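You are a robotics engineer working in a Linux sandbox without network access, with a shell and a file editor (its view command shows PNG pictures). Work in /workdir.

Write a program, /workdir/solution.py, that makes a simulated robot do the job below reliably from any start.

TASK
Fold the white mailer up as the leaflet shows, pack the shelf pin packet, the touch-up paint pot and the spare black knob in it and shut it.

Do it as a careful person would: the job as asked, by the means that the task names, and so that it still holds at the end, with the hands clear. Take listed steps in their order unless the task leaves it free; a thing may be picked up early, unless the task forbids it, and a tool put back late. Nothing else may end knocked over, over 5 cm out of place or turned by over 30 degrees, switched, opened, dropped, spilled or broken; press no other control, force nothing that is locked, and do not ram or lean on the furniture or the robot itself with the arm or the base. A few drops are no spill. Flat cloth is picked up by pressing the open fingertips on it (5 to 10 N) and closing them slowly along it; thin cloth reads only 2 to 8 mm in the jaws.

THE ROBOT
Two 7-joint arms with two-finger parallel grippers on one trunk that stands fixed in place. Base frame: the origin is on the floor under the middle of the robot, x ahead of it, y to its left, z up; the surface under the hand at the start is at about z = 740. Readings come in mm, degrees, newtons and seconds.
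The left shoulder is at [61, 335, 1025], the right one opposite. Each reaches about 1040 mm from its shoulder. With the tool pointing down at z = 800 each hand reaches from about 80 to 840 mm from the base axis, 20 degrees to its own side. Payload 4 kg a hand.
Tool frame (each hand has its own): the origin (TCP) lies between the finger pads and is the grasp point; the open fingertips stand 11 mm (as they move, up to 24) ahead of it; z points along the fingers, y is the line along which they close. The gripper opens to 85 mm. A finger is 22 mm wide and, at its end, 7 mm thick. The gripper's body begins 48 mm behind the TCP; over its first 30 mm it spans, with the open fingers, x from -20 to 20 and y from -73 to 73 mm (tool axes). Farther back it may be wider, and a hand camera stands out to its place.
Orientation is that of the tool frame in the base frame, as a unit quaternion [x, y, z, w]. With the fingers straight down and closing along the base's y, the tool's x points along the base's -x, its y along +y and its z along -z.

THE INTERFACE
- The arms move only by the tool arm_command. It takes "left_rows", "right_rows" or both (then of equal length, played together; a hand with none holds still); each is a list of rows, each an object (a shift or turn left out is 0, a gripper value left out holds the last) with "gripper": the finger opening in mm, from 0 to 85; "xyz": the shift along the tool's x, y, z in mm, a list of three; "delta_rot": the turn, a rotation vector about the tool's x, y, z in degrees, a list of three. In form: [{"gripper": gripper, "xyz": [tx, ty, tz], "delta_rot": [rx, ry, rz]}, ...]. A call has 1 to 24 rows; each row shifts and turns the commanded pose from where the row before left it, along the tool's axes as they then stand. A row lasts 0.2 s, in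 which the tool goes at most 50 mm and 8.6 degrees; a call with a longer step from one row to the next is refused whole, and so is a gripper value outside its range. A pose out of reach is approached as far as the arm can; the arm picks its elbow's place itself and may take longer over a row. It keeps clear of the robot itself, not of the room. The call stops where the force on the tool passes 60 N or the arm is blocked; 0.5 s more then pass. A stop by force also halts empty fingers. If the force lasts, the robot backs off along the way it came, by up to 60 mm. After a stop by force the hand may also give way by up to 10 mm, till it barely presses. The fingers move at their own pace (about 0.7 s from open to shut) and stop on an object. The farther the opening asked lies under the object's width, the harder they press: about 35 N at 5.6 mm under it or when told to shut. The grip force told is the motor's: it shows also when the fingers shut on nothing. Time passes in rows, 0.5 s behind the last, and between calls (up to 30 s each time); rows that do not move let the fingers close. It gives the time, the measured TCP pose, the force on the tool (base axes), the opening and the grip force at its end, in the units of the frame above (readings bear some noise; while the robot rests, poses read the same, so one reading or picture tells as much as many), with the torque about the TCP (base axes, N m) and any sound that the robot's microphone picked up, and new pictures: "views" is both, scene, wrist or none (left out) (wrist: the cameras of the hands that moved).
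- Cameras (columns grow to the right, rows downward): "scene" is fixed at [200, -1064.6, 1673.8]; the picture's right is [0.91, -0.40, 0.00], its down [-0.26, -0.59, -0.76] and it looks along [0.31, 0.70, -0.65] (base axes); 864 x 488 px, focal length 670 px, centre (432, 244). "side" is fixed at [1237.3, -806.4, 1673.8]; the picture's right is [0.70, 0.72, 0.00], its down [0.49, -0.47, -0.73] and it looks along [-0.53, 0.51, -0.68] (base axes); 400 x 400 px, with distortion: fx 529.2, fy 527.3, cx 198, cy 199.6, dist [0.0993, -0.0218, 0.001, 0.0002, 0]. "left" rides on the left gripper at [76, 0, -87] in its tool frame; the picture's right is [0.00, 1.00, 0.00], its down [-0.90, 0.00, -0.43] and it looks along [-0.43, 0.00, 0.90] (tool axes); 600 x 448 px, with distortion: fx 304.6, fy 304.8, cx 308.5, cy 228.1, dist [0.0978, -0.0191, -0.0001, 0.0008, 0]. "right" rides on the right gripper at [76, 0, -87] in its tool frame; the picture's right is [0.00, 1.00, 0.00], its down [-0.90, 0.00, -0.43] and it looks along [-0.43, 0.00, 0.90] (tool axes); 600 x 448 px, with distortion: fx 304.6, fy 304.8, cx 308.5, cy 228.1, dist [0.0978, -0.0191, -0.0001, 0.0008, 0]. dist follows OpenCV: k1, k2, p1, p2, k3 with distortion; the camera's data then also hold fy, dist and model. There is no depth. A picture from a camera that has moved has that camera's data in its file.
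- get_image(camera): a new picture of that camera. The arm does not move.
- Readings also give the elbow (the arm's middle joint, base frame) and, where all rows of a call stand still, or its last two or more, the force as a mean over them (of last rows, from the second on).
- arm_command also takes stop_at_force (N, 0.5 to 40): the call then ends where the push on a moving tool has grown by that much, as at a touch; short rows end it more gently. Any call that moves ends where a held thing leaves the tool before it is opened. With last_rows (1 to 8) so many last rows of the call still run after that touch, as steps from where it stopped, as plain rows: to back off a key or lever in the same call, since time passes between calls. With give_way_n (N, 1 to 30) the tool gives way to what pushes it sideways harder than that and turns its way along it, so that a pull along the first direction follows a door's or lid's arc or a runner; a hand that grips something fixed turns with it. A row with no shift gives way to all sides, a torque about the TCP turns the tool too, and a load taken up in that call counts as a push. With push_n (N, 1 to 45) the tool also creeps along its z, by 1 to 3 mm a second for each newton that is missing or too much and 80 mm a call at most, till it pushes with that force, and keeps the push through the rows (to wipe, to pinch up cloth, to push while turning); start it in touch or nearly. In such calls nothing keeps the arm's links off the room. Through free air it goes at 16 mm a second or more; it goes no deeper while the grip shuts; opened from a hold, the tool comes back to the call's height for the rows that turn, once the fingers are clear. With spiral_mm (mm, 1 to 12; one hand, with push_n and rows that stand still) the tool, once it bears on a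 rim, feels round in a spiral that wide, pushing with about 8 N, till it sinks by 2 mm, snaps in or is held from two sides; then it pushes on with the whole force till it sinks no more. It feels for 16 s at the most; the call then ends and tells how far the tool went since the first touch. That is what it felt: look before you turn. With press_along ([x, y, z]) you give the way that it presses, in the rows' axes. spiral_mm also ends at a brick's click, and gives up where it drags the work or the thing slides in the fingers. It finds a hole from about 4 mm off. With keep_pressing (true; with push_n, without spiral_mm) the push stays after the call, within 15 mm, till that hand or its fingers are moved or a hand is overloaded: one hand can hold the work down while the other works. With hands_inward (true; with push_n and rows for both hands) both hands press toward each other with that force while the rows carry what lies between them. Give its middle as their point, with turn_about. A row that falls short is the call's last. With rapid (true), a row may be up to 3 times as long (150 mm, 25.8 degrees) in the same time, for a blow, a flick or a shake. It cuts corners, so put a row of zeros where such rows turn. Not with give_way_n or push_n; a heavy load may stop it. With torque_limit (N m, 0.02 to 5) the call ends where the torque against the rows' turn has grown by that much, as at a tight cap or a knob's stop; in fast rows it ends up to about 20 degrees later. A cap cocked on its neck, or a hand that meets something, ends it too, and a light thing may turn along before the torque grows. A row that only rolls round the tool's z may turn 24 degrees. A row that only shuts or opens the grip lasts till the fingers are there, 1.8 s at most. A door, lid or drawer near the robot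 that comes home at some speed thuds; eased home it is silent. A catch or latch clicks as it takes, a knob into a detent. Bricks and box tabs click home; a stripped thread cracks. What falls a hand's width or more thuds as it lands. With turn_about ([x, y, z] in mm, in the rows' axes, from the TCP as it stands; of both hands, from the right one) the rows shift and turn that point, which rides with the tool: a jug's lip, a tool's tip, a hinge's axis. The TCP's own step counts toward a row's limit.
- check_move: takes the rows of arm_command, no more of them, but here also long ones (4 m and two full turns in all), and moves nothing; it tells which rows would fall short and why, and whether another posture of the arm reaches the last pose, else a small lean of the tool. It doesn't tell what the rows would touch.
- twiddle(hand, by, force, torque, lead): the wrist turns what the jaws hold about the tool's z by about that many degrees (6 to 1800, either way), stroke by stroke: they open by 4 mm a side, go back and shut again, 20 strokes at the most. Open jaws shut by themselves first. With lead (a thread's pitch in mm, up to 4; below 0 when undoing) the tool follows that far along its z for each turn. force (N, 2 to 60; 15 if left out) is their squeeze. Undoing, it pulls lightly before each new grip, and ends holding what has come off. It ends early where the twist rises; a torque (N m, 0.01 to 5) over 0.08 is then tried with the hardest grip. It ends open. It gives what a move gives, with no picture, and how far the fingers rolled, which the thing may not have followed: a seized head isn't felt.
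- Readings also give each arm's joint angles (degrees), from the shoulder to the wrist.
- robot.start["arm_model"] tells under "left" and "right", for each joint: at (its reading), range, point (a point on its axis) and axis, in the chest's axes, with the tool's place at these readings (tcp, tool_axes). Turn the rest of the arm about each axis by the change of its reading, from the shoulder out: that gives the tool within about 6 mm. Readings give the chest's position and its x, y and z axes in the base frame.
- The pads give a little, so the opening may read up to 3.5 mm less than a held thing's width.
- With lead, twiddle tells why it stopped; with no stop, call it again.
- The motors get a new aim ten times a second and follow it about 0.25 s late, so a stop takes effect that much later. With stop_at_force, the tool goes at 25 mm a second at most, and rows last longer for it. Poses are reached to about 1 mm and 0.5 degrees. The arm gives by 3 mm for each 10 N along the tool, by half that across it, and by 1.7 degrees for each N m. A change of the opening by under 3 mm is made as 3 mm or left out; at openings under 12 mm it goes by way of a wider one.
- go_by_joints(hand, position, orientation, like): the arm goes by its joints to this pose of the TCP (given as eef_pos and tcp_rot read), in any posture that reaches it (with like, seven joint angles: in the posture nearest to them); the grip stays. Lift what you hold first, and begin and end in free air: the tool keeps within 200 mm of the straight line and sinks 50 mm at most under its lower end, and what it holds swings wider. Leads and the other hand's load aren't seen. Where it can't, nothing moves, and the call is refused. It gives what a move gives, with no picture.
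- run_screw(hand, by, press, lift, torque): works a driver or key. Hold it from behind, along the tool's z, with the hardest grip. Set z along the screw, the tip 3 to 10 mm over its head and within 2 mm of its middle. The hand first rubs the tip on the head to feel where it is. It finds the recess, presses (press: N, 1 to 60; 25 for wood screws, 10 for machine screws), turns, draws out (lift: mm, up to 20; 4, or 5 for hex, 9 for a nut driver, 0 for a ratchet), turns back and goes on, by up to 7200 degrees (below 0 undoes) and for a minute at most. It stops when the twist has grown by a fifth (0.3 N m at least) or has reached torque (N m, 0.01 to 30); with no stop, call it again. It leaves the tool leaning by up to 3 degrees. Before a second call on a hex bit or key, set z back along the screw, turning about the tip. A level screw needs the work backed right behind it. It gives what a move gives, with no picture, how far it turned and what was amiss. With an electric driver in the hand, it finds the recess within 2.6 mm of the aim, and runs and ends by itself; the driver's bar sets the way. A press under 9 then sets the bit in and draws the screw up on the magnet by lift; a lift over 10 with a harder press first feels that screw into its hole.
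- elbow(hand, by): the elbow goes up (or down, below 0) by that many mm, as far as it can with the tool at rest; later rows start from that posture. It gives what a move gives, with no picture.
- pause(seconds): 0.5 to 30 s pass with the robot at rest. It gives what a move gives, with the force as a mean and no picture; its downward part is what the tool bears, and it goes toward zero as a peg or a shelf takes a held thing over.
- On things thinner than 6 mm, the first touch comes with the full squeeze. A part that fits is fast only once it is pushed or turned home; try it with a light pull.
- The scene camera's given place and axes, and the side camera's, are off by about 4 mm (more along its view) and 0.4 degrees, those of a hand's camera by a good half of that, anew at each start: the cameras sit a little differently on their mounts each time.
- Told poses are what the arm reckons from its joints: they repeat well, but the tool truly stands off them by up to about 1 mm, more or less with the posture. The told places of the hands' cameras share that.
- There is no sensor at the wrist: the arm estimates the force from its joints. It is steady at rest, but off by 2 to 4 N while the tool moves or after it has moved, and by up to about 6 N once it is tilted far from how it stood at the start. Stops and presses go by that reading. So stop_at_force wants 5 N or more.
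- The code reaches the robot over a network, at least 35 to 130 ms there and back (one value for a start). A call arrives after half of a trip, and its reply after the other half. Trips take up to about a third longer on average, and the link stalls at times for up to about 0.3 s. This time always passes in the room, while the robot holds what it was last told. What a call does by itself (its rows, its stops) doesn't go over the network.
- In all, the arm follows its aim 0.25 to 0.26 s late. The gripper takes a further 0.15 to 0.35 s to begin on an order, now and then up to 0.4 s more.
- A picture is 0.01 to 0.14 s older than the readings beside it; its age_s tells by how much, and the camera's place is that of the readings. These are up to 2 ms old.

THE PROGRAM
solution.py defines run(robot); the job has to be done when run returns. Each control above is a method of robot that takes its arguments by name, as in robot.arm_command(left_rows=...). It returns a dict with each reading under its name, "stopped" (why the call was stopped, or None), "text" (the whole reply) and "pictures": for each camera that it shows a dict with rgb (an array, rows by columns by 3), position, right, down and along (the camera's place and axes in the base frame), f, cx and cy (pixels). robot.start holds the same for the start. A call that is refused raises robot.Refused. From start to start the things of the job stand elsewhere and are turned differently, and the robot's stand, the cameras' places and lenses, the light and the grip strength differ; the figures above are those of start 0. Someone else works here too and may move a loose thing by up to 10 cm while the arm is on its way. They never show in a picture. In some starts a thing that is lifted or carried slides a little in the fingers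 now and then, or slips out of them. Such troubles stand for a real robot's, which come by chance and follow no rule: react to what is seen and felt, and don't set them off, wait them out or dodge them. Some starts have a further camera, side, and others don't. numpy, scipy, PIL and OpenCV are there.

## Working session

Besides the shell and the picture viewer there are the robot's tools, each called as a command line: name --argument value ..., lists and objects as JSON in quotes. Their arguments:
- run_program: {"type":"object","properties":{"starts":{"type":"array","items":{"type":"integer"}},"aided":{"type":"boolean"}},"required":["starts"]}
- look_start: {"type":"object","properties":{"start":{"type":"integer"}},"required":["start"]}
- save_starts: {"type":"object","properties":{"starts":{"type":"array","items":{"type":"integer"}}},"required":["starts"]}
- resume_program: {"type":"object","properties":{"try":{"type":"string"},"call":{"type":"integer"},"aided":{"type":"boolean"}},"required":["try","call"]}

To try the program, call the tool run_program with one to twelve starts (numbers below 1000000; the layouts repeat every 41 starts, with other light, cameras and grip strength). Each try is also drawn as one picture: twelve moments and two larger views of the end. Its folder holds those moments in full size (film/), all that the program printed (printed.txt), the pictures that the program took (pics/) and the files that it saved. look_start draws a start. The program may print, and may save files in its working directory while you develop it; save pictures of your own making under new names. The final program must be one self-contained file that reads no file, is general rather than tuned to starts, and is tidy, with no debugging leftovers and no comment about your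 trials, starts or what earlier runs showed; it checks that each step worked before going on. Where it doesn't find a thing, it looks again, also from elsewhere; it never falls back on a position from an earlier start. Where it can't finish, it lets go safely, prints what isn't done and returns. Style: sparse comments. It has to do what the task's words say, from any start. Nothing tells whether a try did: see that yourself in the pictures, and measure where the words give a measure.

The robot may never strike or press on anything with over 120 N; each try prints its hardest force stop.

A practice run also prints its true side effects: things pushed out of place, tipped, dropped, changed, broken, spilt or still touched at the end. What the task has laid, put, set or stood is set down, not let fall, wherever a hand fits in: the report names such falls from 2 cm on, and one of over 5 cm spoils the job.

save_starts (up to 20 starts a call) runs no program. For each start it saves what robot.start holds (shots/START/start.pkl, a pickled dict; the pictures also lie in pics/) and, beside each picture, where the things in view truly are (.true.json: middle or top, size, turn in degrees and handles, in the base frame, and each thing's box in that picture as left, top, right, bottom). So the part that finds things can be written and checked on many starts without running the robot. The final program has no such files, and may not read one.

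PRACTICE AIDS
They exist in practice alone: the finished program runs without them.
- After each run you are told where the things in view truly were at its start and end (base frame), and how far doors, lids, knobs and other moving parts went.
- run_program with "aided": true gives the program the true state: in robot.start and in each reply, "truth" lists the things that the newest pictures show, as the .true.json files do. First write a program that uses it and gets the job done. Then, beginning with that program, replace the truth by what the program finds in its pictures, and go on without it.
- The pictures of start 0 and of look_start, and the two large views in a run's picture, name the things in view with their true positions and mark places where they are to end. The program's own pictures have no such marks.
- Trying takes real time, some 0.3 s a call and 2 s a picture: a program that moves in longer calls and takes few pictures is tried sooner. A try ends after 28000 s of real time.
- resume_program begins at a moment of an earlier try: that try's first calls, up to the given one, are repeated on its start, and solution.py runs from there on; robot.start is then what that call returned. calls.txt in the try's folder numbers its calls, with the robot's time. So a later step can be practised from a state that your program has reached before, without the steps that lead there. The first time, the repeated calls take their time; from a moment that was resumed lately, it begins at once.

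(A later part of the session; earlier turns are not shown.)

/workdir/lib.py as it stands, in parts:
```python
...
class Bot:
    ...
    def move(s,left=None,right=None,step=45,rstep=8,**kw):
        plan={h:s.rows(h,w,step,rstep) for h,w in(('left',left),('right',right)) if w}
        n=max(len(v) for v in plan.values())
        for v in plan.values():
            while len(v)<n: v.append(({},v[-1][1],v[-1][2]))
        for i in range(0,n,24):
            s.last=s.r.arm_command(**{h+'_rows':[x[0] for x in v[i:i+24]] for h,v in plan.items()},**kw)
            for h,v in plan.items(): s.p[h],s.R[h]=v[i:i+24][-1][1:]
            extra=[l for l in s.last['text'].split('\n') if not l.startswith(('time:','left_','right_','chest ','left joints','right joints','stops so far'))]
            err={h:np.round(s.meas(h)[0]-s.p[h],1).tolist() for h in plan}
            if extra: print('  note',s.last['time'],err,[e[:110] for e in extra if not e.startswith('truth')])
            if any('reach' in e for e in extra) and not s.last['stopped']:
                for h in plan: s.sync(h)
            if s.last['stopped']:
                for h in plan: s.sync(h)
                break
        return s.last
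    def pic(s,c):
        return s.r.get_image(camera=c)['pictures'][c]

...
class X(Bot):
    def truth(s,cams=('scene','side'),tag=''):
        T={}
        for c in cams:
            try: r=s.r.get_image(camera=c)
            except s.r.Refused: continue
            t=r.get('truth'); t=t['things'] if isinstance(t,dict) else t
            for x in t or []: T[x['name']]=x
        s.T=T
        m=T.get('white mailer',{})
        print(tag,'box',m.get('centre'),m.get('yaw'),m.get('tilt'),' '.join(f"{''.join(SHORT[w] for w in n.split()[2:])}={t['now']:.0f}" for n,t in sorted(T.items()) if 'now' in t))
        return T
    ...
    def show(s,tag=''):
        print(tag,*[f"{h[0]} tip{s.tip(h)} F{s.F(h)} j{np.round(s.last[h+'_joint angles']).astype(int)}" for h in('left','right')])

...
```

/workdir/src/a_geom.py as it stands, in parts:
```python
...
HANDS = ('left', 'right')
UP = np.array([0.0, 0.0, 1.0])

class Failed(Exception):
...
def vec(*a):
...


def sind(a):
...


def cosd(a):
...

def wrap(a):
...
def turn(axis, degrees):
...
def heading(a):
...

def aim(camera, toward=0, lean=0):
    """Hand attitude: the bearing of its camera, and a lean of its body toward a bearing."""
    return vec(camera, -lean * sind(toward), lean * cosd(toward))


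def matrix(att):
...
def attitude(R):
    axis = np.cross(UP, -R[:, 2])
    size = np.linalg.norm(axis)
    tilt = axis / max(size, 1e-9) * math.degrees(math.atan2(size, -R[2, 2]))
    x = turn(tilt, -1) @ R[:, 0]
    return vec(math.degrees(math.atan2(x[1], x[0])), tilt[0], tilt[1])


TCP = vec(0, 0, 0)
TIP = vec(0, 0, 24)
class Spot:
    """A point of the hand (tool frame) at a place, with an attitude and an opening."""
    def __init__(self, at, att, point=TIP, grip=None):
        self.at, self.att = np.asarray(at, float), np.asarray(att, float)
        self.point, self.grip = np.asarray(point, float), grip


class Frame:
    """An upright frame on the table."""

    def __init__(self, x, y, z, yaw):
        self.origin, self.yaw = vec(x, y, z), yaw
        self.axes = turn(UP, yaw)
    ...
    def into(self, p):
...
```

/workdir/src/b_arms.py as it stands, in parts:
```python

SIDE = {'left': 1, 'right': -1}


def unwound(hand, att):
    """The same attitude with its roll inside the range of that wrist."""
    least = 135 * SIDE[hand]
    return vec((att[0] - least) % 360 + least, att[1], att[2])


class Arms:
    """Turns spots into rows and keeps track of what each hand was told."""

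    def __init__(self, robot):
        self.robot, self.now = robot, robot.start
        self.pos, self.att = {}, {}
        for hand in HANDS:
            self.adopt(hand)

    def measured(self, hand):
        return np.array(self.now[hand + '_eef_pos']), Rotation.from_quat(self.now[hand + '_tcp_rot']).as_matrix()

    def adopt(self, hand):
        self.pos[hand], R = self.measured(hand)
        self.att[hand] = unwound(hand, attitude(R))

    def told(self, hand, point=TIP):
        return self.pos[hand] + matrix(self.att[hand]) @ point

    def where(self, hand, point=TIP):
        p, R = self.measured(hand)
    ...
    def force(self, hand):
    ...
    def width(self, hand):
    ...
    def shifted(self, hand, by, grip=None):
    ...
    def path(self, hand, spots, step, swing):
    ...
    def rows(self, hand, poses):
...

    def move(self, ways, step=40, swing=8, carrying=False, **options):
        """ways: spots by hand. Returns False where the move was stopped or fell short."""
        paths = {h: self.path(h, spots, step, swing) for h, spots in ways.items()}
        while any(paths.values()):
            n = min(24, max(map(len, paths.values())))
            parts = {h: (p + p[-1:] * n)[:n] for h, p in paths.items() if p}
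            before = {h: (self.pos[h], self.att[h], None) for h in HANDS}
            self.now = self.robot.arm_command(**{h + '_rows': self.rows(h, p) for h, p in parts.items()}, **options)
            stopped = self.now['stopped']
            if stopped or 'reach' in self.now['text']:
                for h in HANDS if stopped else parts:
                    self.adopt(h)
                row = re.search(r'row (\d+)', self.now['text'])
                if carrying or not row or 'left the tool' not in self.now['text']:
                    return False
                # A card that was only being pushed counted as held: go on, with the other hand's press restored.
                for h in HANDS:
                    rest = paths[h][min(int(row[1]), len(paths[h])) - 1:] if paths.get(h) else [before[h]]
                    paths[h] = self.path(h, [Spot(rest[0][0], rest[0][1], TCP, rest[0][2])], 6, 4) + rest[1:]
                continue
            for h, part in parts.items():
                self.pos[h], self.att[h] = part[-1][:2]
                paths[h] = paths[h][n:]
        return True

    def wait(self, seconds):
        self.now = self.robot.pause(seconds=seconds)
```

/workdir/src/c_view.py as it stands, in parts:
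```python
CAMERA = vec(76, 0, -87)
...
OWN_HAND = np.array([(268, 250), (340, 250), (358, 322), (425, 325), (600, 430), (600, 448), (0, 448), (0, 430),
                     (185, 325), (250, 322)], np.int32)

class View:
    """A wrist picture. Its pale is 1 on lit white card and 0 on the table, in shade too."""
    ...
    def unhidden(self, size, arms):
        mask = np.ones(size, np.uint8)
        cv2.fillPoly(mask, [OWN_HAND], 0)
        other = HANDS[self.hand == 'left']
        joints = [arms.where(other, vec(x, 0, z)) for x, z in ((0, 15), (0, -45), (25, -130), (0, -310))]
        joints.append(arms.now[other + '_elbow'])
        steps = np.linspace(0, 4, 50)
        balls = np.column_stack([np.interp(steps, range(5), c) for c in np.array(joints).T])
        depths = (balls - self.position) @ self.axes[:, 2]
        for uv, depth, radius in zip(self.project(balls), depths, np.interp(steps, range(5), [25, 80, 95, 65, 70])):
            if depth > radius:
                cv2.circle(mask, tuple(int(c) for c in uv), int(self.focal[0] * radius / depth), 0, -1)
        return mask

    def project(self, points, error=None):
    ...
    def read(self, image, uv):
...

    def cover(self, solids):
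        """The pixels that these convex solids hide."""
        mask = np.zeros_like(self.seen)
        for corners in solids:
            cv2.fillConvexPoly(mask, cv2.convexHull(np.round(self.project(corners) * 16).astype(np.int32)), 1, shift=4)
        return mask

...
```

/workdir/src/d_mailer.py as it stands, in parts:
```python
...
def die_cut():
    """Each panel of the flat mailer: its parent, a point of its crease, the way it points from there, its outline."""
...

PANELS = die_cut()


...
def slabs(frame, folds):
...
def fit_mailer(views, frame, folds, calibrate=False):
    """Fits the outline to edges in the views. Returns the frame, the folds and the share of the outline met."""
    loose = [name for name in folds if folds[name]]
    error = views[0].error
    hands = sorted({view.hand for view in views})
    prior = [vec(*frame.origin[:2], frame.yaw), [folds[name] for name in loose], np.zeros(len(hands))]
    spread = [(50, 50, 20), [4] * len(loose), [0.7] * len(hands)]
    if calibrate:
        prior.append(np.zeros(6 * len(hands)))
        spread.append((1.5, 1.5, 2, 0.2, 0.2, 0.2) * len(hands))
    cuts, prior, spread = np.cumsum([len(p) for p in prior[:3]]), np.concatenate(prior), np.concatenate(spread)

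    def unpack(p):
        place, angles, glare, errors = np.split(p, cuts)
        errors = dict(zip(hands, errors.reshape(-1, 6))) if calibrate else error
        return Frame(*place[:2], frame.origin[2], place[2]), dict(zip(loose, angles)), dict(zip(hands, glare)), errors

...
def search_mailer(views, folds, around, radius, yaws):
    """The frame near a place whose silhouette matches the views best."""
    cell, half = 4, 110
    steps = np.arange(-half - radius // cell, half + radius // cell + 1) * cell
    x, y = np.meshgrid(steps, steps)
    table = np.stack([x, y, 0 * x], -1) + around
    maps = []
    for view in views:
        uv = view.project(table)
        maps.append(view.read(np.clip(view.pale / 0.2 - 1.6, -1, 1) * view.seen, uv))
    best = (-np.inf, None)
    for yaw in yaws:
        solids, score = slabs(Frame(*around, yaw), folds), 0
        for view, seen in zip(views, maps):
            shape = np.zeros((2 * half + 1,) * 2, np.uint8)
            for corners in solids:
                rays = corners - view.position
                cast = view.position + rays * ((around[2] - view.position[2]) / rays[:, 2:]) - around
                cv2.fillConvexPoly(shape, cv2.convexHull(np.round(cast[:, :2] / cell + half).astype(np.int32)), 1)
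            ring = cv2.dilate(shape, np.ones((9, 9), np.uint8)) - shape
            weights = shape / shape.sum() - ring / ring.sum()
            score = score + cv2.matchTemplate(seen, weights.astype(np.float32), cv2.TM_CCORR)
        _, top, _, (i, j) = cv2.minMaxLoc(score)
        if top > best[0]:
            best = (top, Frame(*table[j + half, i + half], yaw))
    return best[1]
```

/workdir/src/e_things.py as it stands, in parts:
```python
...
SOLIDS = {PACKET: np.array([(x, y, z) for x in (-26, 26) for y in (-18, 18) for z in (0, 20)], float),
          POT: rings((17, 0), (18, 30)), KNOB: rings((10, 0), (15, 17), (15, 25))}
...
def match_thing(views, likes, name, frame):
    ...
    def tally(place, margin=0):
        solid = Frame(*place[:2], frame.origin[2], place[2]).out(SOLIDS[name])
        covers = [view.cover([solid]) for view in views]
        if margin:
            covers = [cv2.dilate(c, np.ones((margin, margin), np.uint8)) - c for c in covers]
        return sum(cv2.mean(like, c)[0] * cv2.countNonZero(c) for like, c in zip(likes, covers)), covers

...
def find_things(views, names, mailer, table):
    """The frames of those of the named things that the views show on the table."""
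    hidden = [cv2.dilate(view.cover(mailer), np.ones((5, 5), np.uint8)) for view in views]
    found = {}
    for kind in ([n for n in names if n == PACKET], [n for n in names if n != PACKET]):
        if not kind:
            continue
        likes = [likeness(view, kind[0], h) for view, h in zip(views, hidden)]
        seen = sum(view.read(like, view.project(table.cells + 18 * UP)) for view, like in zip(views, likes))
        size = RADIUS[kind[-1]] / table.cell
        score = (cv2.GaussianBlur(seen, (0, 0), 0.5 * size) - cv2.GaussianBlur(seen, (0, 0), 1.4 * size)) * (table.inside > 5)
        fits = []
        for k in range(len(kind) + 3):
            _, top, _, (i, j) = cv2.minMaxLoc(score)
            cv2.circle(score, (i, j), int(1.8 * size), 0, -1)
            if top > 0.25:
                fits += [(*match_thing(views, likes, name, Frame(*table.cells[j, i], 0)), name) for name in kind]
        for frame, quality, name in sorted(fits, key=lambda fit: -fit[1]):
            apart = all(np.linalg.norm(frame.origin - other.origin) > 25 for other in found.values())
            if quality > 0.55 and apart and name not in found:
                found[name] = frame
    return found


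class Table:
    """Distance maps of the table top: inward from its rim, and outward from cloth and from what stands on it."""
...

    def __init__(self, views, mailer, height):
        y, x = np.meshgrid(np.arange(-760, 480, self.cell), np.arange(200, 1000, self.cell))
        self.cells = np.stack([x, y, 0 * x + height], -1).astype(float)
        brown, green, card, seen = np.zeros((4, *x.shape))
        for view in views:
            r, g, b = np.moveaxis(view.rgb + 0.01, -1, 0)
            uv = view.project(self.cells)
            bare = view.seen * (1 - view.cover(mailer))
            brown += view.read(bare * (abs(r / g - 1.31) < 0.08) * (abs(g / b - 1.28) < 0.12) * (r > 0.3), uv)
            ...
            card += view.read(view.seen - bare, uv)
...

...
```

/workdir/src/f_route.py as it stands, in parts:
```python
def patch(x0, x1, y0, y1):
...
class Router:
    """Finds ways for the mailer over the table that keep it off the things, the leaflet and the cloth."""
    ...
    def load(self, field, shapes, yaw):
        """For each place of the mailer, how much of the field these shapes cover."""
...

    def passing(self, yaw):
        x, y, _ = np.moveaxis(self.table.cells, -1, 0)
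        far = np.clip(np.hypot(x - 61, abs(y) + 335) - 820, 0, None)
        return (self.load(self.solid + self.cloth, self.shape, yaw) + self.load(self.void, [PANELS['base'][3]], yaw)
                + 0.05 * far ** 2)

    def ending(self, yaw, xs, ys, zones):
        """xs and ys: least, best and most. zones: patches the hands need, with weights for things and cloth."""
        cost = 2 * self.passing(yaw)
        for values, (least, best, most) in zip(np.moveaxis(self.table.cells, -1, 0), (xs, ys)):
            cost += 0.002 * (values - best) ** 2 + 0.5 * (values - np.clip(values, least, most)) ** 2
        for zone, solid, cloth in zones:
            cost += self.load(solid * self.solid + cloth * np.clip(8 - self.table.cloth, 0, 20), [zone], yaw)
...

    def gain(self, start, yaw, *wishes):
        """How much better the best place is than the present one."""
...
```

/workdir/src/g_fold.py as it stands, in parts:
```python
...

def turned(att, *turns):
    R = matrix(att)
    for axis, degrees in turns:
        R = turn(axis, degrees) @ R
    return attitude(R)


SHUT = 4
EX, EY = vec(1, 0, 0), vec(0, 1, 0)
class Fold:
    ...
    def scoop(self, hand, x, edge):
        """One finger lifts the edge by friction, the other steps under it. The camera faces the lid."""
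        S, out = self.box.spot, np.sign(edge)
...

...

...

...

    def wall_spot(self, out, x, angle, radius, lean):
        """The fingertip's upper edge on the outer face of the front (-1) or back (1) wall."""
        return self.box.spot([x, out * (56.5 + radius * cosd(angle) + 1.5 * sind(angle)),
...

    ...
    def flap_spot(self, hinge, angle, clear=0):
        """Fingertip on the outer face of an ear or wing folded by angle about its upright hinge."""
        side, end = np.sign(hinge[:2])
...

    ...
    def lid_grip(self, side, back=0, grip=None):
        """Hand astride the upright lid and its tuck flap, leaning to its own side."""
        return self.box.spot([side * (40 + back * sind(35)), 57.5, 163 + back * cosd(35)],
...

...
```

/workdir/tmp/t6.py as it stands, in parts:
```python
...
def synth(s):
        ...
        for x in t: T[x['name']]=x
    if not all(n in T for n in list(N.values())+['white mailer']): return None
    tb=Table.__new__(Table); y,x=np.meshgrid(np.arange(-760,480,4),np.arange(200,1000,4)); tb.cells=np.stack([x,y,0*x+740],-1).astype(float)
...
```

```bash
cd /workdir; python - <<'E'
s=open('src/b_arms.py').read()
a=s.index("    def move(")
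s=s[:a]+'''    def move(self, ways, step=40, swing=8, carrying=False, **options):
        """ways: spots by hand. Returns True where a touch that was asked for ended the move."""
        paths = {h: self.path(h, spots, step, swing) for h, spots in ways.items()}
        for _ in range(30):
            if not any(paths.values()):
                return False
            n = min(24, max(map(len, paths.values())))
            parts = {h: (p + p[-1:] * n)[:n] for h, p in paths.items() if p}
            before = {h: (self.pos[h], self.att[h], None) for h in HANDS}
            self.note(self.robot.arm_command(**{h + '_rows': self.rows(h, p) for h, p in parts.items()}, **options))
            text = self.now['text']
            if self.now['stopped']:
                for h in HANDS:
                    self.adopt(h)
                row = re.search(r'stopped in row (\\d+).*left the tool', text)
                if not row and 'stop_at_force' in options:
                    return True
                if not row or carrying:
                    raise Failed(self.now['stopped'])
                # Card that was only being pushed counted as held: go on, with the other hand's press restored.
                for h in HANDS:
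                    rest = paths[h][min(int(row[1]), len(paths[h])) - 1:] if paths.get(h) else [before[h]]
                    paths[h] = self.rejoin(h, rest)
                continue
            for h, part in parts.items():
                self.pos[h], self.att[h] = part[-1][:2]
                paths[h] = paths[h][n:]
                if f'{h} hand out of reach' in text:
                    self.adopt(h)
                    if np.linalg.norm(self.pos[h] - part[-1][0]) > 15:
                        raise Failed(f'out of reach of the {h} hand')
                    paths[h] = paths[h] and self.rejoin(h, paths[h])
        raise Failed('a move did not end')

    def rejoin(self, hand, poses):
        p, att, grip = poses[0]
        return self.path(hand, [Spot(p, att, TCP, grip)], 6, 4) + poses[1:]

    def note(self, reply):
        self.now = reply
        self.clicks += sum(sounds.count('click') for sounds in re.findall(r'heard: (.*)', reply['text']))

    def wait(self, seconds):
        self.note(self.robot.pause(seconds=seconds))

    def press(self, hand, force):
        self.note(self.robot.arm_command(**{hand + '_rows': [{'xyz': [0, 0, 0]}] * 8}, push_n=force))
        self.adopt(hand)
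'''
s=s.replace("self.robot, self.now = robot, robot.start","self.robot, self.now, self.clicks = robot, robot.start, 0")
s=s.replace('''SIDE = {'left': 1, 'right': -1}
''','''SIDE = {'left': 1, 'right': -1}
OTHER = {'left': 'right', 'right': 'left'}
SHOULDER = {hand: vec(61, 335 * side, 1025) for hand, side in SIDE.items()}
REACH = 700
SHUT = 4


def sole(att):
    """How far the lowest corner of the shut fingertips lies under their middle."""
    R = matrix(att)
    return 11 * abs(R[2, 0]) + 9.5 * abs(R[2, 1])


def fingertip(opening):
    """How far the fingertips stand ahead of the TCP."""
    return math.sqrt(57.5 ** 2 - (opening / 2 - 5.7) ** 2) - 33


def stretch(hand, spot):
    """From the shoulder to the wrist."""
    return spot.at + matrix(spot.att) @ (vec(0, 0, -310) - spot.point) - SHOULDER[hand]


def reachable(hand, spot):
    """A spot in free air, drawn toward the shoulder as far as the arm needs."""
    arm = stretch(hand, spot)
    excess = 1 - math.sqrt(max(REACH ** 2 - arm[2] ** 2, 0)) / max(np.hypot(*arm[:2]), 1)
    return spot.moved(-max(excess, 0) * vec(*arm[:2], 0))
''')
open('src/b_arms.py','w').write(s)

s=open('src/a_geom.py').read()
s=s.replace('''        self.point, self.grip = np.asarray(point, float), grip
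''','''        self.point, self.grip = np.asarray(point, float), grip

    def moved(self, by, grip=None):
        return Spot(self.at + by, self.att, self.point, self.grip if grip is None else grip)

    def place_of(self, point):
        return self.at + (point - self.point) @ matrix(self.att).T
''')
s=s.replace('''TCP = vec(0, 0, 0)''','''def turned(att, *turns):
    R = matrix(att)
    for axis, degrees in turns:
        R = turn(axis, degrees) @ R
    return attitude(R)


TCP = vec(0, 0, 0)''')
s=s.replace('''def aim(''','''def bearing_of(way):
    return math.degrees(math.atan2(way[1], way[0]))


def aim(''').replace("math.degrees(math.atan2(x[1], x[0]))","bearing_of(x)")
s=s.replace("UP = np.array([0.0, 0.0, 1.0])","EX, EY, UP = np.eye(3)\nTABLE = 740")
open('src/a_geom.py','w').write(s)

s=open('src/c_view.py').read()
s=s.replace("HANDS[self.hand == 'left']","OTHER[self.hand]")
s=s.replace("        cv2.fillPoly(mask, [OWN_HAND], 0)\n","""        apart = np.sign(OWN_HAND[:, :1] - 304) * (1.2, 0) * max(arms.width(self.hand) - SHUT, 0)
        cv2.fillPoly(mask, [(OWN_HAND + apart).astype(np.int32)], 0)
""").replace("(185, 325), (250, 322)], np.int32)","(185, 325), (250, 322)])")
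s=s.replace('''    def cover(self''','''    def card(self):
        """From -1 on the table to 1 on card, and 0 where the robot is in the way."""
        return np.clip(self.pale / 0.2 - 1.6, -1, 1) * self.seen

    def cover(self''')
open('src/c_view.py','w').write(s)

s=open('src/d_mailer.py').read()
s=s.replace('''    maps = []
    for view in views:
        uv = view.project(table)
        maps.append(view.read(np.clip(view.pale / 0.2 - 1.6, -1, 1) * view.seen, uv))
''','''    maps = [view.read(view.card(), view.project(table)) for view in views]
''')
s=s.replace("    loose = [name for name in folds if folds[name]]\n","    loose = [name for name in folds if folds[name] and name[0] not in SIDE_WALL]\n")
s=s.replace("dict(zip(loose, angles))","{**folds, **dict(zip(loose, angles))}")
s=s.replace("        return Frame(*place[:2], frame.origin[2], place[2]), {**folds","        angles = {**folds").replace("**dict(zip(loose, angles))}, dict(zip(hands, glare)), errors","**dict(zip(loose, angles))}\n        return Frame(*place[:2], TABLE, place[2]), angles, dict(zip(hands, glare)), errors")
s=s.replace("PANELS = die_cut()","PANELS = die_cut()\nSIDE_WALL = ('outer', 'top', 'inner')")
s+='''

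def gauge(views, frame, folds, name):
    """The fold of one panel that matches the views best; where it cannot be seen, the one expected."""
    cards = [view.card() for view in views]

    def score(angle):
        solids = slabs(frame, {**folds, name: angle})
        return sum((card * view.cover(solids)).sum() for view, card in zip(views, cards)) - abs(angle - folds[name])

    return max([folds[name], *range(0, 112, 4)], key=score)
'''
open('src/d_mailer.py','w').write(s)

s=open('src/e_things.py').read()
s=s.replace("frame.origin[2]","TABLE").replace("def __init__(self, views, mailer, height)","def __init__(self, views, mailer)").replace("0 * x + height","0 * x + TABLE")
s=s.replace('''        score = (cv2.GaussianBlur(seen, (0, 0), 0.5 * size) - cv2.GaussianBlur(seen, (0, 0), 1.4 * size)) * (table.inside > 5)
''','''        score = cv2.GaussianBlur(seen, (0, 0), 0.5 * size) - cv2.GaussianBlur(seen, (0, 0), 1.4 * size)
        score *= (table.inside > 0) & (table.cloth > 0) & (table.standing > 0)
''')
open('src/e_things.py','w').write(s)

s=open('src/f_route.py').read()
a=s.index("    def passing"); b=s.index("        for zone, solid")
s=s[:a]+'''    def passing(self, yaw):
        return self.load(self.solid + self.cloth, self.shape, yaw) + self.load(self.void, [PANELS['base'][3]], yaw)

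    def ending(self, yaw, xs, ys, zones):
        """xs and ys: least, best and most. zones: patches the hands need, with weights for things and cloth."""
        cells = self.table.cells
        arm = np.linalg.norm((cells + 85 * EY - SHOULDER['left'])[..., :2], axis=2)
        cost = 2 * self.passing(yaw) + 0.5 * np.clip(arm - (REACH - 20), 0, None) ** 2
        for values, (least, best, most) in zip(np.moveaxis(cells, -1, 0), (xs, ys)):
            cost += 0.002 * (values - best) ** 2 + 0.5 * (values - np.clip(values, least, most)) ** 2
'''+s[b:]
open('src/f_route.py','w').write(s)
E
mv src/g_fold.py tmp/old_fold.py
cat > src/g_bench.py <<'E'


PARK = {'left': vec(400, 400, 1060), 'right': vec(400, -540, 1060)}
POSTURE = [-19, 16, -45, 86, 11, 82, -26]


class Bench:
    """What is known of the table, and the moves that find it out."""

    def __init__(self, robot):
        self.robot, self.arms = robot, Arms(robot)
        self.error = {hand: np.zeros(6) for hand in HANDS}
        self.box, self.folds, self.table, self.things = None, {}, None, {}

    def go(self, hand, *spots, **options):
        return self.arms.move({hand: list(spots)}, **options)

    def lift(self, hand, by=50):
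        self.go(hand, self.arms.shifted(hand, UP * 15), step=5)
        self.go(hand, reachable(hand, self.arms.shifted(hand, UP * by)))

    def mailer(self):
        return slabs(self.box, self.folds)

    def travel(self, ways):
        """Each hand goes to its spot over the top of everything."""
        clear = max([TABLE + 50] + [slab[:, 2].max() for slab in self.mailer()]) + 45 if self.box else TABLE + 280
        routes = {}
        for hand, spot in ways.items():
            start, end = self.arms.told(hand), spot.place_of(TIP)
            over = [Spot([*start[:2], max(start[2], clear)], self.arms.att[hand]),
                    Spot([*end[:2], max(end[2], clear)], spot.att, grip=spot.grip)]
            routes[hand] = [reachable(hand, s) for s in over] + [spot]
        self.arms.move(routes)

    def park(self, *hands):
        away = [hand for hand in hands if np.linalg.norm(self.arms.pos[hand] - PARK[hand]) > 10]
        self.travel({hand: Spot(PARK[hand], aim(0), TCP) for hand in away})

    def settle_arms(self):
        """Both arms take the elbow-up posture from which all later moves start."""
        waiting = ['right', 'left', 'right', 'left']
        while waiting:
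            hand = waiting.pop(0)
            try:
                self.arms.note(self.robot.go_by_joints(hand=hand, position=PARK[hand].tolist(),
                                                       orientation=[1, 0, 0, 0], like=POSTURE))
                waiting = [h for h in waiting if h != hand]
            except self.robot.Refused:
                self.go(hand, Spot(PARK[hand], self.arms.att[hand], TCP))
            self.arms.adopt(hand)

    def view(self, hand):
        self.arms.wait(0.5)
        return View(hand, self.robot.get_image(camera=hand)['pictures'][hand], self.arms, self.error)

    def look(self, hand, target, bearing=None, height=400):
        if bearing is None:
            bearing = bearing_of(target[:2] - SHOULDER[hand][:2])
        eye = vec(*target[:2], TABLE + height) - 0.18 * height * heading(bearing)
        self.travel({hand: reachable(hand, Spot(eye, aim(bearing, bearing + 180, 20), CAMERA, SHUT))})
        return self.view(hand)

    def look_round(self, looks):
        views = []
        for hand, x, y, bearing in looks:
            self.park(OTHER[hand])
            views.append(self.look(hand, vec(x, y), bearing, 450))
        return views

    def survey(self):
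        """Finds the flat mailer and the things, and trues the hand cameras on the mailer's outline."""
        views = []
        for looks in ([('right', 650, -330, -15), ('right', 560, -200, 85), ('left', 560, -40, -100), ('left', 680, 40, 0)],
                      [('left', 480, 150, 20), ('left', 760, 170, -20), ('right', 480, -250, 30), ('right', 760, -150, 20)]):
            views += self.look_round(looks)
            box = search_mailer(views, {}, vec(560, -150, TABLE), 300, range(0, 360, 4))
            box, _, share = fit_mailer(views, box, {}, calibrate=True)
            if share > 0.7:
                self.box = box
                self.table = Table(views, self.mailer())
                self.things = find_things(views, list(SOLIDS), self.mailer(), self.table)
                if len(self.things) == len(SOLIDS):
                    return
        if not self.box:
            raise Failed('the mailer was not found')

    def read_mailer(self, views, panels=(), radius=120, swing=40):
        """Updates the mailer's place and the folds of the named panels. Returns whether the views bear them out."""
        box, folds = self.box, dict(self.folds)
        for _ in range(2):
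            for name in panels:
                folds[name] = gauge(views, box, {**folds, name: self.folds[name]}, name)
            last, box = box, search_mailer(views, folds, box.origin, radius, box.yaw + np.arange(-swing, swing + 1, 4))
            box, folds, share = fit_mailer(views, box, folds)
            if not panels or np.linalg.norm(box.origin - last.origin) < 6:
                break
        if share > 0.6:
            self.box, self.folds = box, folds
        return share > 0.6

    def inspect(self, hand, *panels, at=(0, 0), height=400, bearing=None):
        """One hand looks at the mailer, from other sides too where that is not enough."""
        target = self.box.out([*at, 0])
        views = [self.look(hand, target, bearing, height)]
        if self.read_mailer(views, panels):
            return views
        ahead = bearing_of(target - SHOULDER[hand])
        for swing in (35, -35):
            views.append(self.look(hand, target, ahead + swing, 450))
            if self.read_mailer(views, panels, 240, 180):
                return views
        raise Failed('the mailer was not found again')
E
cat > src/h_fold.py <<'E'


class Fold(Bench):
    """The folds, in the mailer's frame: X to its right, Y toward the lid."""
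    held = None

    def router(self):
        return Router(self.table, self.things, self.folds)

    def flat_wishes(self, *zones):
        near = self.table.near
        return (near + 165, near + 180, 625), (-260, -130, 40), zones

    def drag(self, frames):
        """Two fingertips drag the flat mailer along the first of these frames; it follows a turn only in part."""
        start, follows = self.box, 0.6

        def middle(frame):
            return frame.out([0, 50, 3])

        room = np.clip((self.table.at(self.table.inside, middle(start)[None])[0] - 22) / 95, 0.2, 0.66)
        most, way = 2 * follows * math.degrees(math.asin(room)), frames[:1]
        for frame in frames[1:]:
            if abs(frame.yaw - start.yaw) > most or np.linalg.norm(middle(frame) - middle(start)) > 80:
                break
            way.append(frame)

        def at(hand, frame, z):
            att = aim(90 * SIDE[hand], 120 * SIDE[hand], 24)
            swing = (frame.yaw - (start.yaw + way[-1].yaw) / 2) / follows
            centre = middle(start) + 1.1 * (middle(frame) - middle(start))
            return Spot(centre + 95 * heading(90 * SIDE[hand] + swing) + UP * (z + sole(att)), att, grip=SHUT)

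        self.travel({hand: at(hand, start, 15) for hand in HANDS})
        self.arms.move({hand: [at(hand, start, -6)] for hand in HANDS}, step=6)
        for frames, step in (([(f, -6) for f in way], 10), ([(way[-1], 15)], 6)):
            self.arms.move({hand: [at(hand, *frame) for frame in frames] for hand in HANDS}, step=step)

    def lay_out(self):
        """Drags the flat mailer till its lid points to the right and its front edge is free."""
        wishes = self.flat_wishes((patch(-8, 68, -158, -100), 3, 0.3), (patch(-20, 60, 265, 322), 3, 0.03))
        for strokes in range(14):
            router = self.router()
            if abs(wrap(self.box.yaw - 180)) < 7 and router.gain(self.box, 180, *wishes) < 40 + 10 * strokes:
                return
            self.drag(router.way(self.box, 180, *wishes))
            self.travel({'left': self.aside('left')})
            self.inspect('right', at=(0, 60))
        raise Failed('the flat mailer could not be turned')

    def aside(self, hand):
        return Spot([430, self.box.origin[1] + 400 * SIDE[hand], TABLE + 280], aim(0, 90 * SIDE[hand], 10), grip=SHUT)

    def hold_down(self, hand, x, y, att, deep=9):
        S, z = self.box.spot, 3 + sole(att)
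        self.go(hand, S([x, y, z + 70], att, grip=SHUT), S([x, y, z + 20], att))
        self.go(hand, S([x, y, z - deep], att), step=6)

    def scoop(self, hand, x, edge):
        """One finger lifts the edge by friction, the other steps under it. The camera faces the lid."""
        S, out = self.box.spot, np.sign(edge)
        first, second = vec(-11 * out, 23.75, 22.5), vec(-11 * out, -23.75, 22.5)

        def att(yaw, roll, lean):
            return turned(aim(90 - out * yaw), (EY, -roll), (EX, -out * lean))

        def at(outward, z, dx=23.75):
            return [x + dx, edge + out * outward, z]

        level = att(5, 0, 0)
        self.go(hand, S(at(10, 80), level, first, 40), S(at(10, 12), level, first))
        self.go(hand, S(at(10, -1.5), level, first), S(at(-6, -1.5), level, first), S(at(-7, 15), level, first),
                S(at(-8, 32), level, first), S(at(-8, 32), att(5, 12, 0), first), S(at(-7, 32), att(5, 12, 45), first),
                S(at(-5, 32), att(-8, 12, 45), first), S(at(-14, 18, -23.75), att(-8, 0, 45), second),
                S(at(-14, 18, -23.75), att(0, 0, 45), second), step=4, swing=5)
        self.go(hand, *[S(at(-14, 18, 0), att(0, 0, 45), vec(-11 * out, 0, 24), SHUT)] * 4)

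    def wall_spot(self, out, x, angle, radius, lean):
        """The fingertip's upper edge on the outer face of the front (-1) or back (1) wall."""
        return self.box.spot([x, out * (56.5 + radius * cosd(angle) + 1.5 * sind(angle)),
                              1.5 + radius * sind(angle) - 1.5 * cosd(angle)],
                             aim(90, 90 * out, lean), vec(-11 * out, 0, 24))

    def push_wall(self, hand, out, x, angles, radius, leans, step=10):
        leans = np.interp(angles, [90, 140], leans)
        self.go(hand, *[self.wall_spot(out, x, a, radius, lean) for a, lean in zip(angles, leans)], step=step)

    def front_wall(self):
        """Creases are bent well past upright and held there, as the card springs back."""
        if self.folds.get('front', 0) < 30:
            self.lay_out()
        S = self.box.spot
        self.travel({'left': S([30, -135, 150], aim(90), grip=40), 'right': S([30, 170, 150], aim(90), grip=SHUT)})
        self.hold_down('right', 30, 170, aim(90))
        self.scoop('left', 30, -114.8)
        self.lift('right')
        self.hold_down('right', -30, 10, aim(90, 90, 25), 11)
        self.push_wall('left', -1, 30, np.linspace(25, 151, 17), 49, (45, 30))
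        self.folds['front'] = 85
        self.arms.wait(9)
        self.push_wall('left', -1, 30, np.linspace(142, 55, 9), 49, (45, 30), step=15)
        self.arms.move({h: [self.arms.shifted(h, UP * 15), self.arms.shifted(h, UP * 110)] for h in HANDS}, step=15)
        self.travel({'right': self.aside('right')})
        self.inspect('left', 'front')

    def back_wall(self):
        wishes = self.flat_wishes((patch(-20, 60, 265, 322), 3, 1))
        if self.folds.get('back', 0) < 30 and self.router().gain(self.box, 180, *wishes) > 60:
            self.take_front_wall('left')
            self.slide('left', self.router().way(self.box, 180, *wishes))
            self.let_go('left')
            self.inspect('left')
        S, leaning = self.box.spot, aim(90, 0, 38)
        self.travel({'left': S([20, -15, 110], leaning, grip=SHUT), 'right': S([20, 290, 120], aim(90), grip=40)})
        self.hold_down('left', 20, -15, leaning, 13)
        self.scoop('right', 20, 278)
        self.lift('left', 20)
        self.hold_down('left', 140, 0, leaning, 15)
        self.folds.update(back=92, lid=0.1, tuck=0.1)
        self.push_wall('right', 1, 20, np.linspace(10, 100, 19), 205, (45, 45), step=20)
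        self.push_wall('right', 1, 20, np.linspace(95, 68, 6), 205, (52, 52), step=20)
        self.push_wall('right', 1, 50, np.linspace(68, 158, 13), 80, (52, 32), step=14)
        self.arms.wait(20)
        self.push_wall('right', 1, 50, np.linspace(150, 60, 10), 80, (52, 32), step=20)
        self.go('right', self.wall_spot(1, 50, 40, 170, 40))
        self.lift('left', 120)
        self.park('right')
        self.inspect('left', 'back')

    def wall_grip(self, hand, box, back=0, roll=0, grip=None):
        """Hand astride the front wall, leaning to its own side; roll raises the other side of the mailer."""
        side = SIDE[hand]
        rolled, pivot = turn(EY, side * roll), vec(side * 150, 0, 0)
        att = turned(aim(90 + 90 * side, 90 - 90 * side, 35), (EY, side * roll))
        at = vec(side * (42 + back * sind(35)), -56.5, 32.5 + back * cosd(35))
        return box.spot(pivot + rolled @ (at - pivot), att, TIP, grip)

    def pinch(self, hand, spot):
        self.go(hand, spot.moved(0, grip=0))
        if not 0.8 < self.arms.width(hand) < 7:
            raise Failed('the card is not between the fingers')

    def take_front_wall(self, hand):
        self.travel({hand: self.wall_grip(hand, self.box, back=130, grip=30)})
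        self.go(hand, self.wall_grip(hand, self.box, back=40))
        self.go(hand, self.wall_grip(hand, self.box), step=10)
        self.pinch(hand, self.wall_grip(hand, self.box))
        self.held = self.box

    def slide(self, hand, frames):
        way = [self.wall_grip(hand, frame).moved(1.5 * UP) for frame in frames]
        self.box = self.held = frames[-1]
        self.go(hand, *way, self.wall_grip(hand, self.held), step=20, swing=5, carrying=True)

    def let_go(self, hand):
        self.go(hand, self.wall_grip(hand, self.held, grip=24))
        self.go(hand, *[self.wall_grip(hand, self.held, back) for back in (50, 150)], step=20)

    def flap_spot(self, hinge, angle, clear=0):
        """Fingertip on the outer face of an ear or wing folded by angle about its upright hinge."""
        side, end = np.sign(hinge[:2])
        along = vec(side * cosd(angle), -end * sind(angle), 0)
        normal = vec(side * sind(angle), end * cosd(angle), 0)
        bearing = 90 - 90 * side + side * end * np.interp(angle, [30, 150], [20, -20])
        att = aim(bearing, bearing, 42)
        R = matrix(att)
        reach = 11 * abs(R[:, 0] @ normal) + 9.5 * abs(R[:, 1] @ normal)
        return self.box.spot(hinge + 34 * along + (1.5 + reach + clear) * normal, att, grip=SHUT)

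    def fold_flap(self, hand, name, hinge, most):
        outward = self.box.axes @ vec(SIDE[hand], 0, 0)
        start = self.flap_spot(hinge, -10, 30)
        self.travel({hand: start.moved(50 * outward + 100 * UP)})
        self.go(hand, start.moved(20 * outward))
        self.go(hand, self.flap_spot(hinge, -10, 15), *[self.flap_spot(hinge, a) for a in np.linspace(0, most, 13)], step=10)
        self.folds[name] = 95
        self.arms.wait(7)
        self.go(hand, *[self.flap_spot(hinge, a) for a in np.linspace(145, 70, 6)], step=12)
        self.go(hand, self.arms.shifted(hand, 80 * outward + 60 * UP))

    def roll_in(self, hand):
        """Raises the side wall and rolls its inner half over the ears."""
        side, holder = SIDE[hand], OTHER[hand]

        def at(outward, z, lean, grip=SHUT):
            point = vec(0, side * (grip / 2 + 3.75), fingertip(grip))
            return self.box.spot([side * outward, 0, z], aim(270, 90 - 90 * side, lean), point, grip)

        def rising(a, grip):
            return at(88.3 + 106 * cosd(a) + 6 * sind(a), 1.5 + 106 * sind(a) - 6 * cosd(a), 45, grip)

        def rolling(a):
            return at(85 - 45 * sind(a) + 6 * cosd(a), 60 + 45 * cosd(a) + 3 * sind(a), np.interp(a, [20, 110], [45, 5]), 52)

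        self.travel({hand: at(245, 110, 45)})
        self.go(holder, *[self.wall_grip(holder, self.held, roll=r) for r in (2, 4, 6, 8)], carrying=True)
        self.go(hand, at(240, 22, 45))
        self.go(hand, at(192, 22, 45), step=10)
        self.go(holder, self.wall_grip(holder, self.held), step=5, swing=2)
        self.go(hand, *[rising(a, SHUT) for a in range(20, 61, 8)], *[rising(60, 52)] * 3,
                *[rising(a, 52) for a in range(68, 101, 8)], *[rolling(a) for a in range(30, 121, 10)], step=10)
        self.go(hand, *[self.box.spot([side * (93 - grip / 2), 0, z], aim(270), grip=grip)
                        for grip, z in ((44, 29), (36, 23), (28, 18), (20, 16))], step=3, swing=2)

    def lock_wall(self, hand):
        """Squeezes the doubled wall and presses on its top till both tabs have clicked."""
        def at(y, z, grip=None):
            return self.box.spot([SIDE[hand] * 85, y, z], aim(270), grip=grip)

        clicks = self.arms.clicks
        for y in (0, 25, -25):
            self.go(hand, at(0, 16), step=10)
            self.go(hand, at(0, 16, 0))
            self.go(hand, at(0, 16, 24))
            self.go(hand, at(0, 80), step=20)
            self.go(hand, at(y, 80, SHUT), at(y, 80), at(y, 80), at(y, 80))
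            self.go(hand, at(y, 57), step=3)
            self.arms.press(hand, 24)
            self.go(hand, at(y, 80), step=6)
            if self.arms.clicks >= clicks + 2:
                break
            self.go(hand, *[at(0, 80, 30)] * 4)

    def side(self, hand):
        """Ears and wall of one side, while the other hand holds the front wall."""
        side, holder, near = SIDE[hand], OTHER[hand], self.table.near
        zones = [(patch(side * 200, side * 265, -30, 30), 3, 0), (patch(side * 85, side * 165, -130, 130), 2, 0),
                 (patch(side * 100, side * 320, -190, 60), 0.15, 0), (patch(side * -40, side * -85, -95, -50), 2, 0)]
        self.travel({hand: self.aside(hand)})
        self.take_front_wall(holder)
        self.slide(holder, self.router().way(self.box, 90, (near + 90, near + 110, 545), (-330, -180, -20), zones))
        ears = [('ear', side, end) for end in (-1, 1)]
        for tries in range(4):
            self.inspect(hand, *[ear for ear in ears if ear in self.folds], at=(side * 110, 0), height=360)
            if np.linalg.norm(self.box.origin - self.held.origin) > 15 or abs(wrap(self.box.yaw - self.held.yaw)) > 8:
                raise Failed('the mailer slipped')
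            flat = [ear for ear in ears if self.folds.get(ear, 0) < 50]
            if not flat:
                break
            if tries == 3:
                raise Failed('an ear would not stay in')
            for ear in flat:
                self.fold_flap(hand, ear, vec(side * 85, ear[2] * 58, 18), 165 if ear[2] > 0 else 160)
        self.roll_in(hand)
        self.folds.update({name: 90 for name in ears + [(part, side) for part in SIDE_WALL]})
        self.lock_wall(hand)
        self.let_go(holder)
        self.travel({holder: self.aside(holder)})
        self.inspect(hand, ('outer', side))

    def lid_grip(self, hand, back=0, grip=None):
        """Hand astride the upright lid and its tuck flap, leaning to its own side."""
        side = SIDE[hand]
        return self.box.spot([side * (40 + back * sind(35)), 57.5, 163 + back * cosd(35)],
                             aim(90 + 90 * side, 90 - 90 * side, 35), TIP, grip)

    def wing(self, hand):
        holder, name = OTHER[hand], ('wing', SIDE[hand])
        self.travel({hand: self.aside(hand)})
        self.travel({holder: self.lid_grip(holder, 130, 50)})
        self.go(holder, self.lid_grip(holder, 90))
        self.go(holder, self.lid_grip(holder), step=15)
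        self.pinch(holder, self.lid_grip(holder))
        self.fold_flap(hand, name, vec(SIDE[hand] * 77, 57.5, 128), 165)
        self.go(holder, self.lid_grip(holder, grip=30))
        self.go(holder, self.lid_grip(holder, 90), self.lid_grip(holder, 150), step=20)
        self.travel({holder: self.aside(holder)})
        self.inspect(hand, name, at=(0, -40))
E
cat > dev.py <<'E'
import glob,pickle
for f in sorted(glob.glob('/workdir/src/[a-z]_*.py')): exec(compile(open(f).read(),f,'exec'),globals())
np.set_printoptions(suppress=True,linewidth=200,precision=1)
_log=[]
def print(*a):
    if not _log: _log.append(open('log.txt','w'))
    _log[0].write(' '.join(str(x) for x in a)+'\n'); _log[0].flush()
SKIP=('time:','left_','right_','chest ','left joints','right joints','stops so far','truth')
import traceback
def caller(): return '/'.join([f.name for f in traceback.extract_stack() if '/src/' in f.filename and f.name not in('go','move','note','<lambda>')][-2:])
class Spy:
    def __init__(s,r): s._r=r; s.start=r.start; s.Refused=r.Refused; s.n=0; s.T={}
    def __getattr__(s,k):
        f=getattr(s._r,k)
        def g(*a,**kw):
            r=f(*a,**kw); s.n+=1
            if k=='get_image':
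                t=r.get('truth'); t=t['things'] if isinstance(t,dict) else t
                for x in t or []: s.T[x['name']]=x
            elif k!='check_move':
                ex=[l[:130].replace('the held thing left the tool; the commanded pose is now the measured one','left tool').replace(' hand out of reach, approached as far as the arm can',' REACH') for l in r['text'].split('\n') if l and not l.startswith(SKIP)]
                if ex and not (kw.get('stop_at_force') and r['stopped']) and not(len(ex)==1 and 'left tool' in ex[0]): print('   note #%d'%s.n,caller(),ex)
            return r
        return g
SHORT={'right':'R','left':'L','front':'f','back':'b','ear':'e','outer':'o','inner':'i','wall':'w','top':'t','lid':'lid','wing':'wing','tuck':'tuck','flap':''}
def state(T): return ' '.join(f"{''.join(SHORT[w] for w in n.split()[2:])}={t['now']:.0f}" for n,t in sorted(T.items()) if 'now' in t and abs(t['now'])>1.5)
def truth(robot,cams=('scene','side'),tag=''):
    for c in cams:
        try: robot.get_image(camera=c)
        except robot.Refused: continue
    m=robot.T.get('white mailer',{}); print('#%d'%robot.n,tag,'box',m.get('centre'),m.get('yaw'),m.get('tilt') or '',state(robot.T))
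def show(A,B,tag='',point=TIP,j=False):
    print('   ',tag,*[f"{h[0]} {B.into(A.where(h,point))} F{A.force(h)@B.axes} w{A.width(h):.0f}"+(f" j{np.round(A.now[h+'_joint angles']).astype(int)}" if j else '') for h in HANDS])
_move=Arms.move
def _m(self,ways,*a,**k):
    r=_move(self,ways,*a,**k)
    for h in ways:
        e=self.where(h)-self.told(h); F=np.linalg.norm(self.force(h))
        if np.linalg.norm(e)>4.5 and F<5 or F>32: print('   lag #%d'%self.robot.n,caller(),h,e,round(F),np.round(self.now[h+'_joint angles']).astype(int))
    return r
Arms.move=_m
_fit=fit_mailer; LAST={}
def fit_mailer(*a,**k):
    r=_fit(*a,**k); LAST['share']=r[2]; return r
def nm(k): return k if isinstance(k,str) else k[0][0]+''.join('-+'[int(v>0)] for v in k[1:])
def dump(self):
    pickle.dump({k:v for k,v in self.__dict__.items() if k not in('robot','arms')},open('state_%03d.pkl'%self.robot.n,'wb'))
def restore(J,f): J.__dict__.update(pickle.load(open(f,'rb')))
def report(self,tag,panels=()):
    m=self.robot.T.get('white mailer'); B=self.box
    print('#%d'%self.robot.n,tag,f"{B.origin[0]:.0f},{B.origin[1]:.0f},{wrap(B.yaw):.0f} q{LAST['share']:.2f}",*[f'{nm(k)}={self.folds[k]:.0f}' for k in panels],
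          *(['| err',vec(*(B.origin[:2]-m['centre'][:2]),wrap(B.yaw-m['yaw'])),state(self.robot.T)] if m else []))
    dump(self)
_read=Bench.read_mailer
def _r(self,views,panels=(),*a,**k):
    if self.robot.n: pickle.dump((views,self.box,self.folds,panels,dict(self.robot.T)),open('read_%03d.pkl'%self.robot.n,'wb')) if KEEP else 0
    r=_read(self,views,panels,*a,**k); report(self,caller().split('/')[0]+('' if r else ' NOT FOUND'),panels); return r
Bench.read_mailer=_r; KEEP=0
_sv=Bench.survey
def _s(self):
    _sv(self); report(self,'survey near %d'%self.table.near); print('   ',{n:f.origin[:2].round() for n,f in self.things.items()})
Bench.survey=_s
E
cat > solution.py <<'E'
import sys; sys.path.insert(0,'/workdir')
from dev import *
from dev import print
def run(robot):
    robot=Spy(robot); J=Fold(robot)
    try:
        J.settle_arms(); J.survey(); J.front_wall(); J.back_wall(); J.side('right'); J.side('left'); J.wing('right'); J.wing('left')
    except Exception: print(traceback.format_exc()[-900:])
E
cat L; ./R -c "import dev"
```

```text
#!/bin/bash
cat $(ls -d /workdir/runs/* | tail -${1:-1} | head -1)/log.txt
```

run_program --starts '[0]' --aided true

```text
start 0: the program ran to its end; ended at 211 s after 81 calls; force stops 0; side effects: none; picture: runs/041_start0/film.png
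truly, at the start (base frame, mm): white mailer middle [521.0, -255.0, 741.0], turned -112.0 degrees; shelf pin packet middle [543.0, 25.0, 750.0], turned 117.0 degrees; white mailer inside top [525.0, -257.0, 743.0], turned -112.0 degrees; touch-up paint pot middle [624.0, 34.0, 755.0], turned -65.0 degrees; spare black knob middle [468.0, -2.0, 752.0], turned -15.0 degrees; white mailer right front ear middle [401.0, -325.0, 741.0], turned to -0.0 degrees (shut 90.0, open 0.0); white mailer right outer wall middle [476.0, -364.0, 741.0], turned to -0.0 degrees (shut 90.0, open 0.0); white mailer right wall top middle [464.0, -395.0, 741.0], turned to 0.0 degrees (shut 90.0, open 0.0); white mailer right inner wall middle [451.0, -425.0, 741.0], turned to 0.0 degrees (shut 90.0, open 0.0); white mailer front wall middle [442.0, -223.0, 741.0], turned to 0.0 degrees (shut 90.0, open 0.0); white mailer right back ear middle [557.0, -389.0, 741.0], turned to 0.0 degrees (shut 90.0, open 0.0); white mailer left front ear middle [484.0, -121.0, 741.0], turned to -0.0 degrees (shut 90.0, open 0.0); white mailer back wall middle [601.0, -288.0, 741.0], turned to -0.0 degrees (shut 90.0, open 0.0); white mailer left inner wall middle [590.0, -86.0, 741.0], turned to 0.0 degrees (shut 90.0, open 0.0); white mailer left wall top middle [578.0, -116.0, 741.0], turned to 0.0 degrees (shut 90.0, open 0.0); white mailer right lid wing middle [642.0, -412.0, 741.0], turned to 0.0 degrees (shut 90.0, open 0.0)
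truly, at the end (base frame, mm): white mailer middle [571.0, -202.0, 742.0], turned -173.0 degrees; shelf pin packet middle [543.0, 25.0, 750.0], turned 117.0 degrees; white mailer inside top [572.0, -206.0, 743.0], turned -173.0 degrees; touch-up paint pot middle [624.0, 34.0, 755.0], turned -65.0 degrees; spare black knob middle [468.0, -2.0, 752.0], turned -15.0 degrees; white mailer right front ear middle [452.0, -131.0, 742.0], turned to 0.2 degrees (shut 90.0, open 0.0); white mailer front wall middle [561.0, -117.0, 742.0], turned to 1.1 degrees (shut 90.0, open 0.0); white mailer right outer wall middle [454.0, -216.0, 741.0], turned to -0.0 degrees (shut 90.0, open 0.0); white mailer right wall top middle [422.0, -220.0, 741.0], turned to 0.0 degrees (shut 90.0, open 0.0); white mailer right inner wall middle [390.0, -224.0, 742.0], turned to 0.0 degrees (shut 90.0, open 0.0); white mailer right back ear middle [472.0, -299.0, 742.0], turned to 0.2 degrees (shut 90.0, open 0.0); white mailer back wall middle [582.0, -288.0, 741.0], turned to 0.0 degrees (shut 90.0, open 0.0); white mailer left front ear middle [670.0, -105.0, 742.0], turned to 0.2 degrees (shut 90.0, open 0.0); white mailer left outer wall middle [689.0, -188.0, 742.0], turned to 0.0 degrees (shut 90.0, open 0.0); white mailer left wall top middle [721.0, -184.0, 742.0], turned to 0.0 degrees (shut 90.0, open 0.0); white mailer left back ear middle [691.0, -273.0, 742.0], turned to 0.6 degrees (shut 90.0, open 0.0)
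truly, parts that move: white mailer right front ear turns from 90 (shut) to 0 (open) degrees: -0 at the start, -0 to 0.2 on the way, 0.2 at the end; white mailer right outer wall turns from 90 (shut) to 0 (open) degrees: -0 at the start, -0.2 to 0.1 on the way, -0 at the end; white mailer right wall top turns from 90 (shut) to 0 (open) degrees: 0 at the start, 0 to 0 on the way, 0 at the end; white mailer right inner wall turns from 90 (shut) to 0 (open) degrees: 0 at the start, 0 to 0 on the way, 0 at the end; white mailer front wall turns from 90 (shut) to 0 (open) degrees: 0 at the start, 0 to 1.7 on the way, 1.1 at the end; white mailer right back ear turns from 90 (shut) to 0 (open) degrees: 0 at the start, 0 to 0.2 on the way, 0.2 at the end; white mailer left front ear turns from 90 (shut) to 0 (open) degrees: -0 at the start, -0 to 0.2 on the way, 0.2 at the end; white mailer back wall turns from 90 (shut) to 0 (open) degrees: -0 at the start, -0.1 to 4.5 on the way, 0 at the end
```

```bash
cd /workdir; ./L
```

```text
#15 survey near 384 521,-255,-112 q0.98 | err [ 0.3  0.1 -0.4] 
    {'shelf pin packet': array([544.,  25.]), 'paint pot': array([624.,  34.]), 'black knob': array([472.,  -2.])}
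   lag #18 lay_out/drag right [ 2.3 -1.3  3.7] 4 [-40  46 -33 118  -3  15 -70]
#23 lay_out 545,-224,-145 q0.98 | err [ 0.1  0.  -0.2] 
#31 lay_out 562,-200,-161 q0.98 | err [0.2 0.  0.1] 
#39 lay_out 565,-192,-168 q0.98 | err [ 0.4  0.  -0.5] 
#47 lay_out 567,-189,-172 q0.98 | err [-0.1 -0.1 -0.5] 
#56 lay_out 570,-188,-174 q0.98 | err [ 0.1 -0.2  0. ] 
#77 front_wall 572,-202,-173 q0.97 front=2 | err [ 1.1  0.5 -0.1] 
Traceback (most recent call last):
  File "solution.py", line 7, in run
    J.settle_arms(); J.survey(); J.front_wall(); J.back_wall(); J.side('right'); J.side('left'); J.wing('right'); J.wing('left')
                                                 ~~~~~~~~~~~^^
  File "/workdir/src/h_fold.py", line 109, in back_wall
    self.take_front_wall('left')
    ~~~~~~~~~~~~~~~~~~~~^^^^^^^^
  File "/workdir/src/h_fold.py", line 147, in take_front_wall
    self.pinch(hand, self.wall_grip(hand, self.box))
    ~~~~~~~~~~^^^^^^^^^^^^^^^^^^^^^^^^^^^^^^^^^^^^^^
  File "/workdir/src/h_fold.py", line 141, in pinch
    raise Failed('the card is not between the fingers')
dev.Failed: the card is not between the fingers
```

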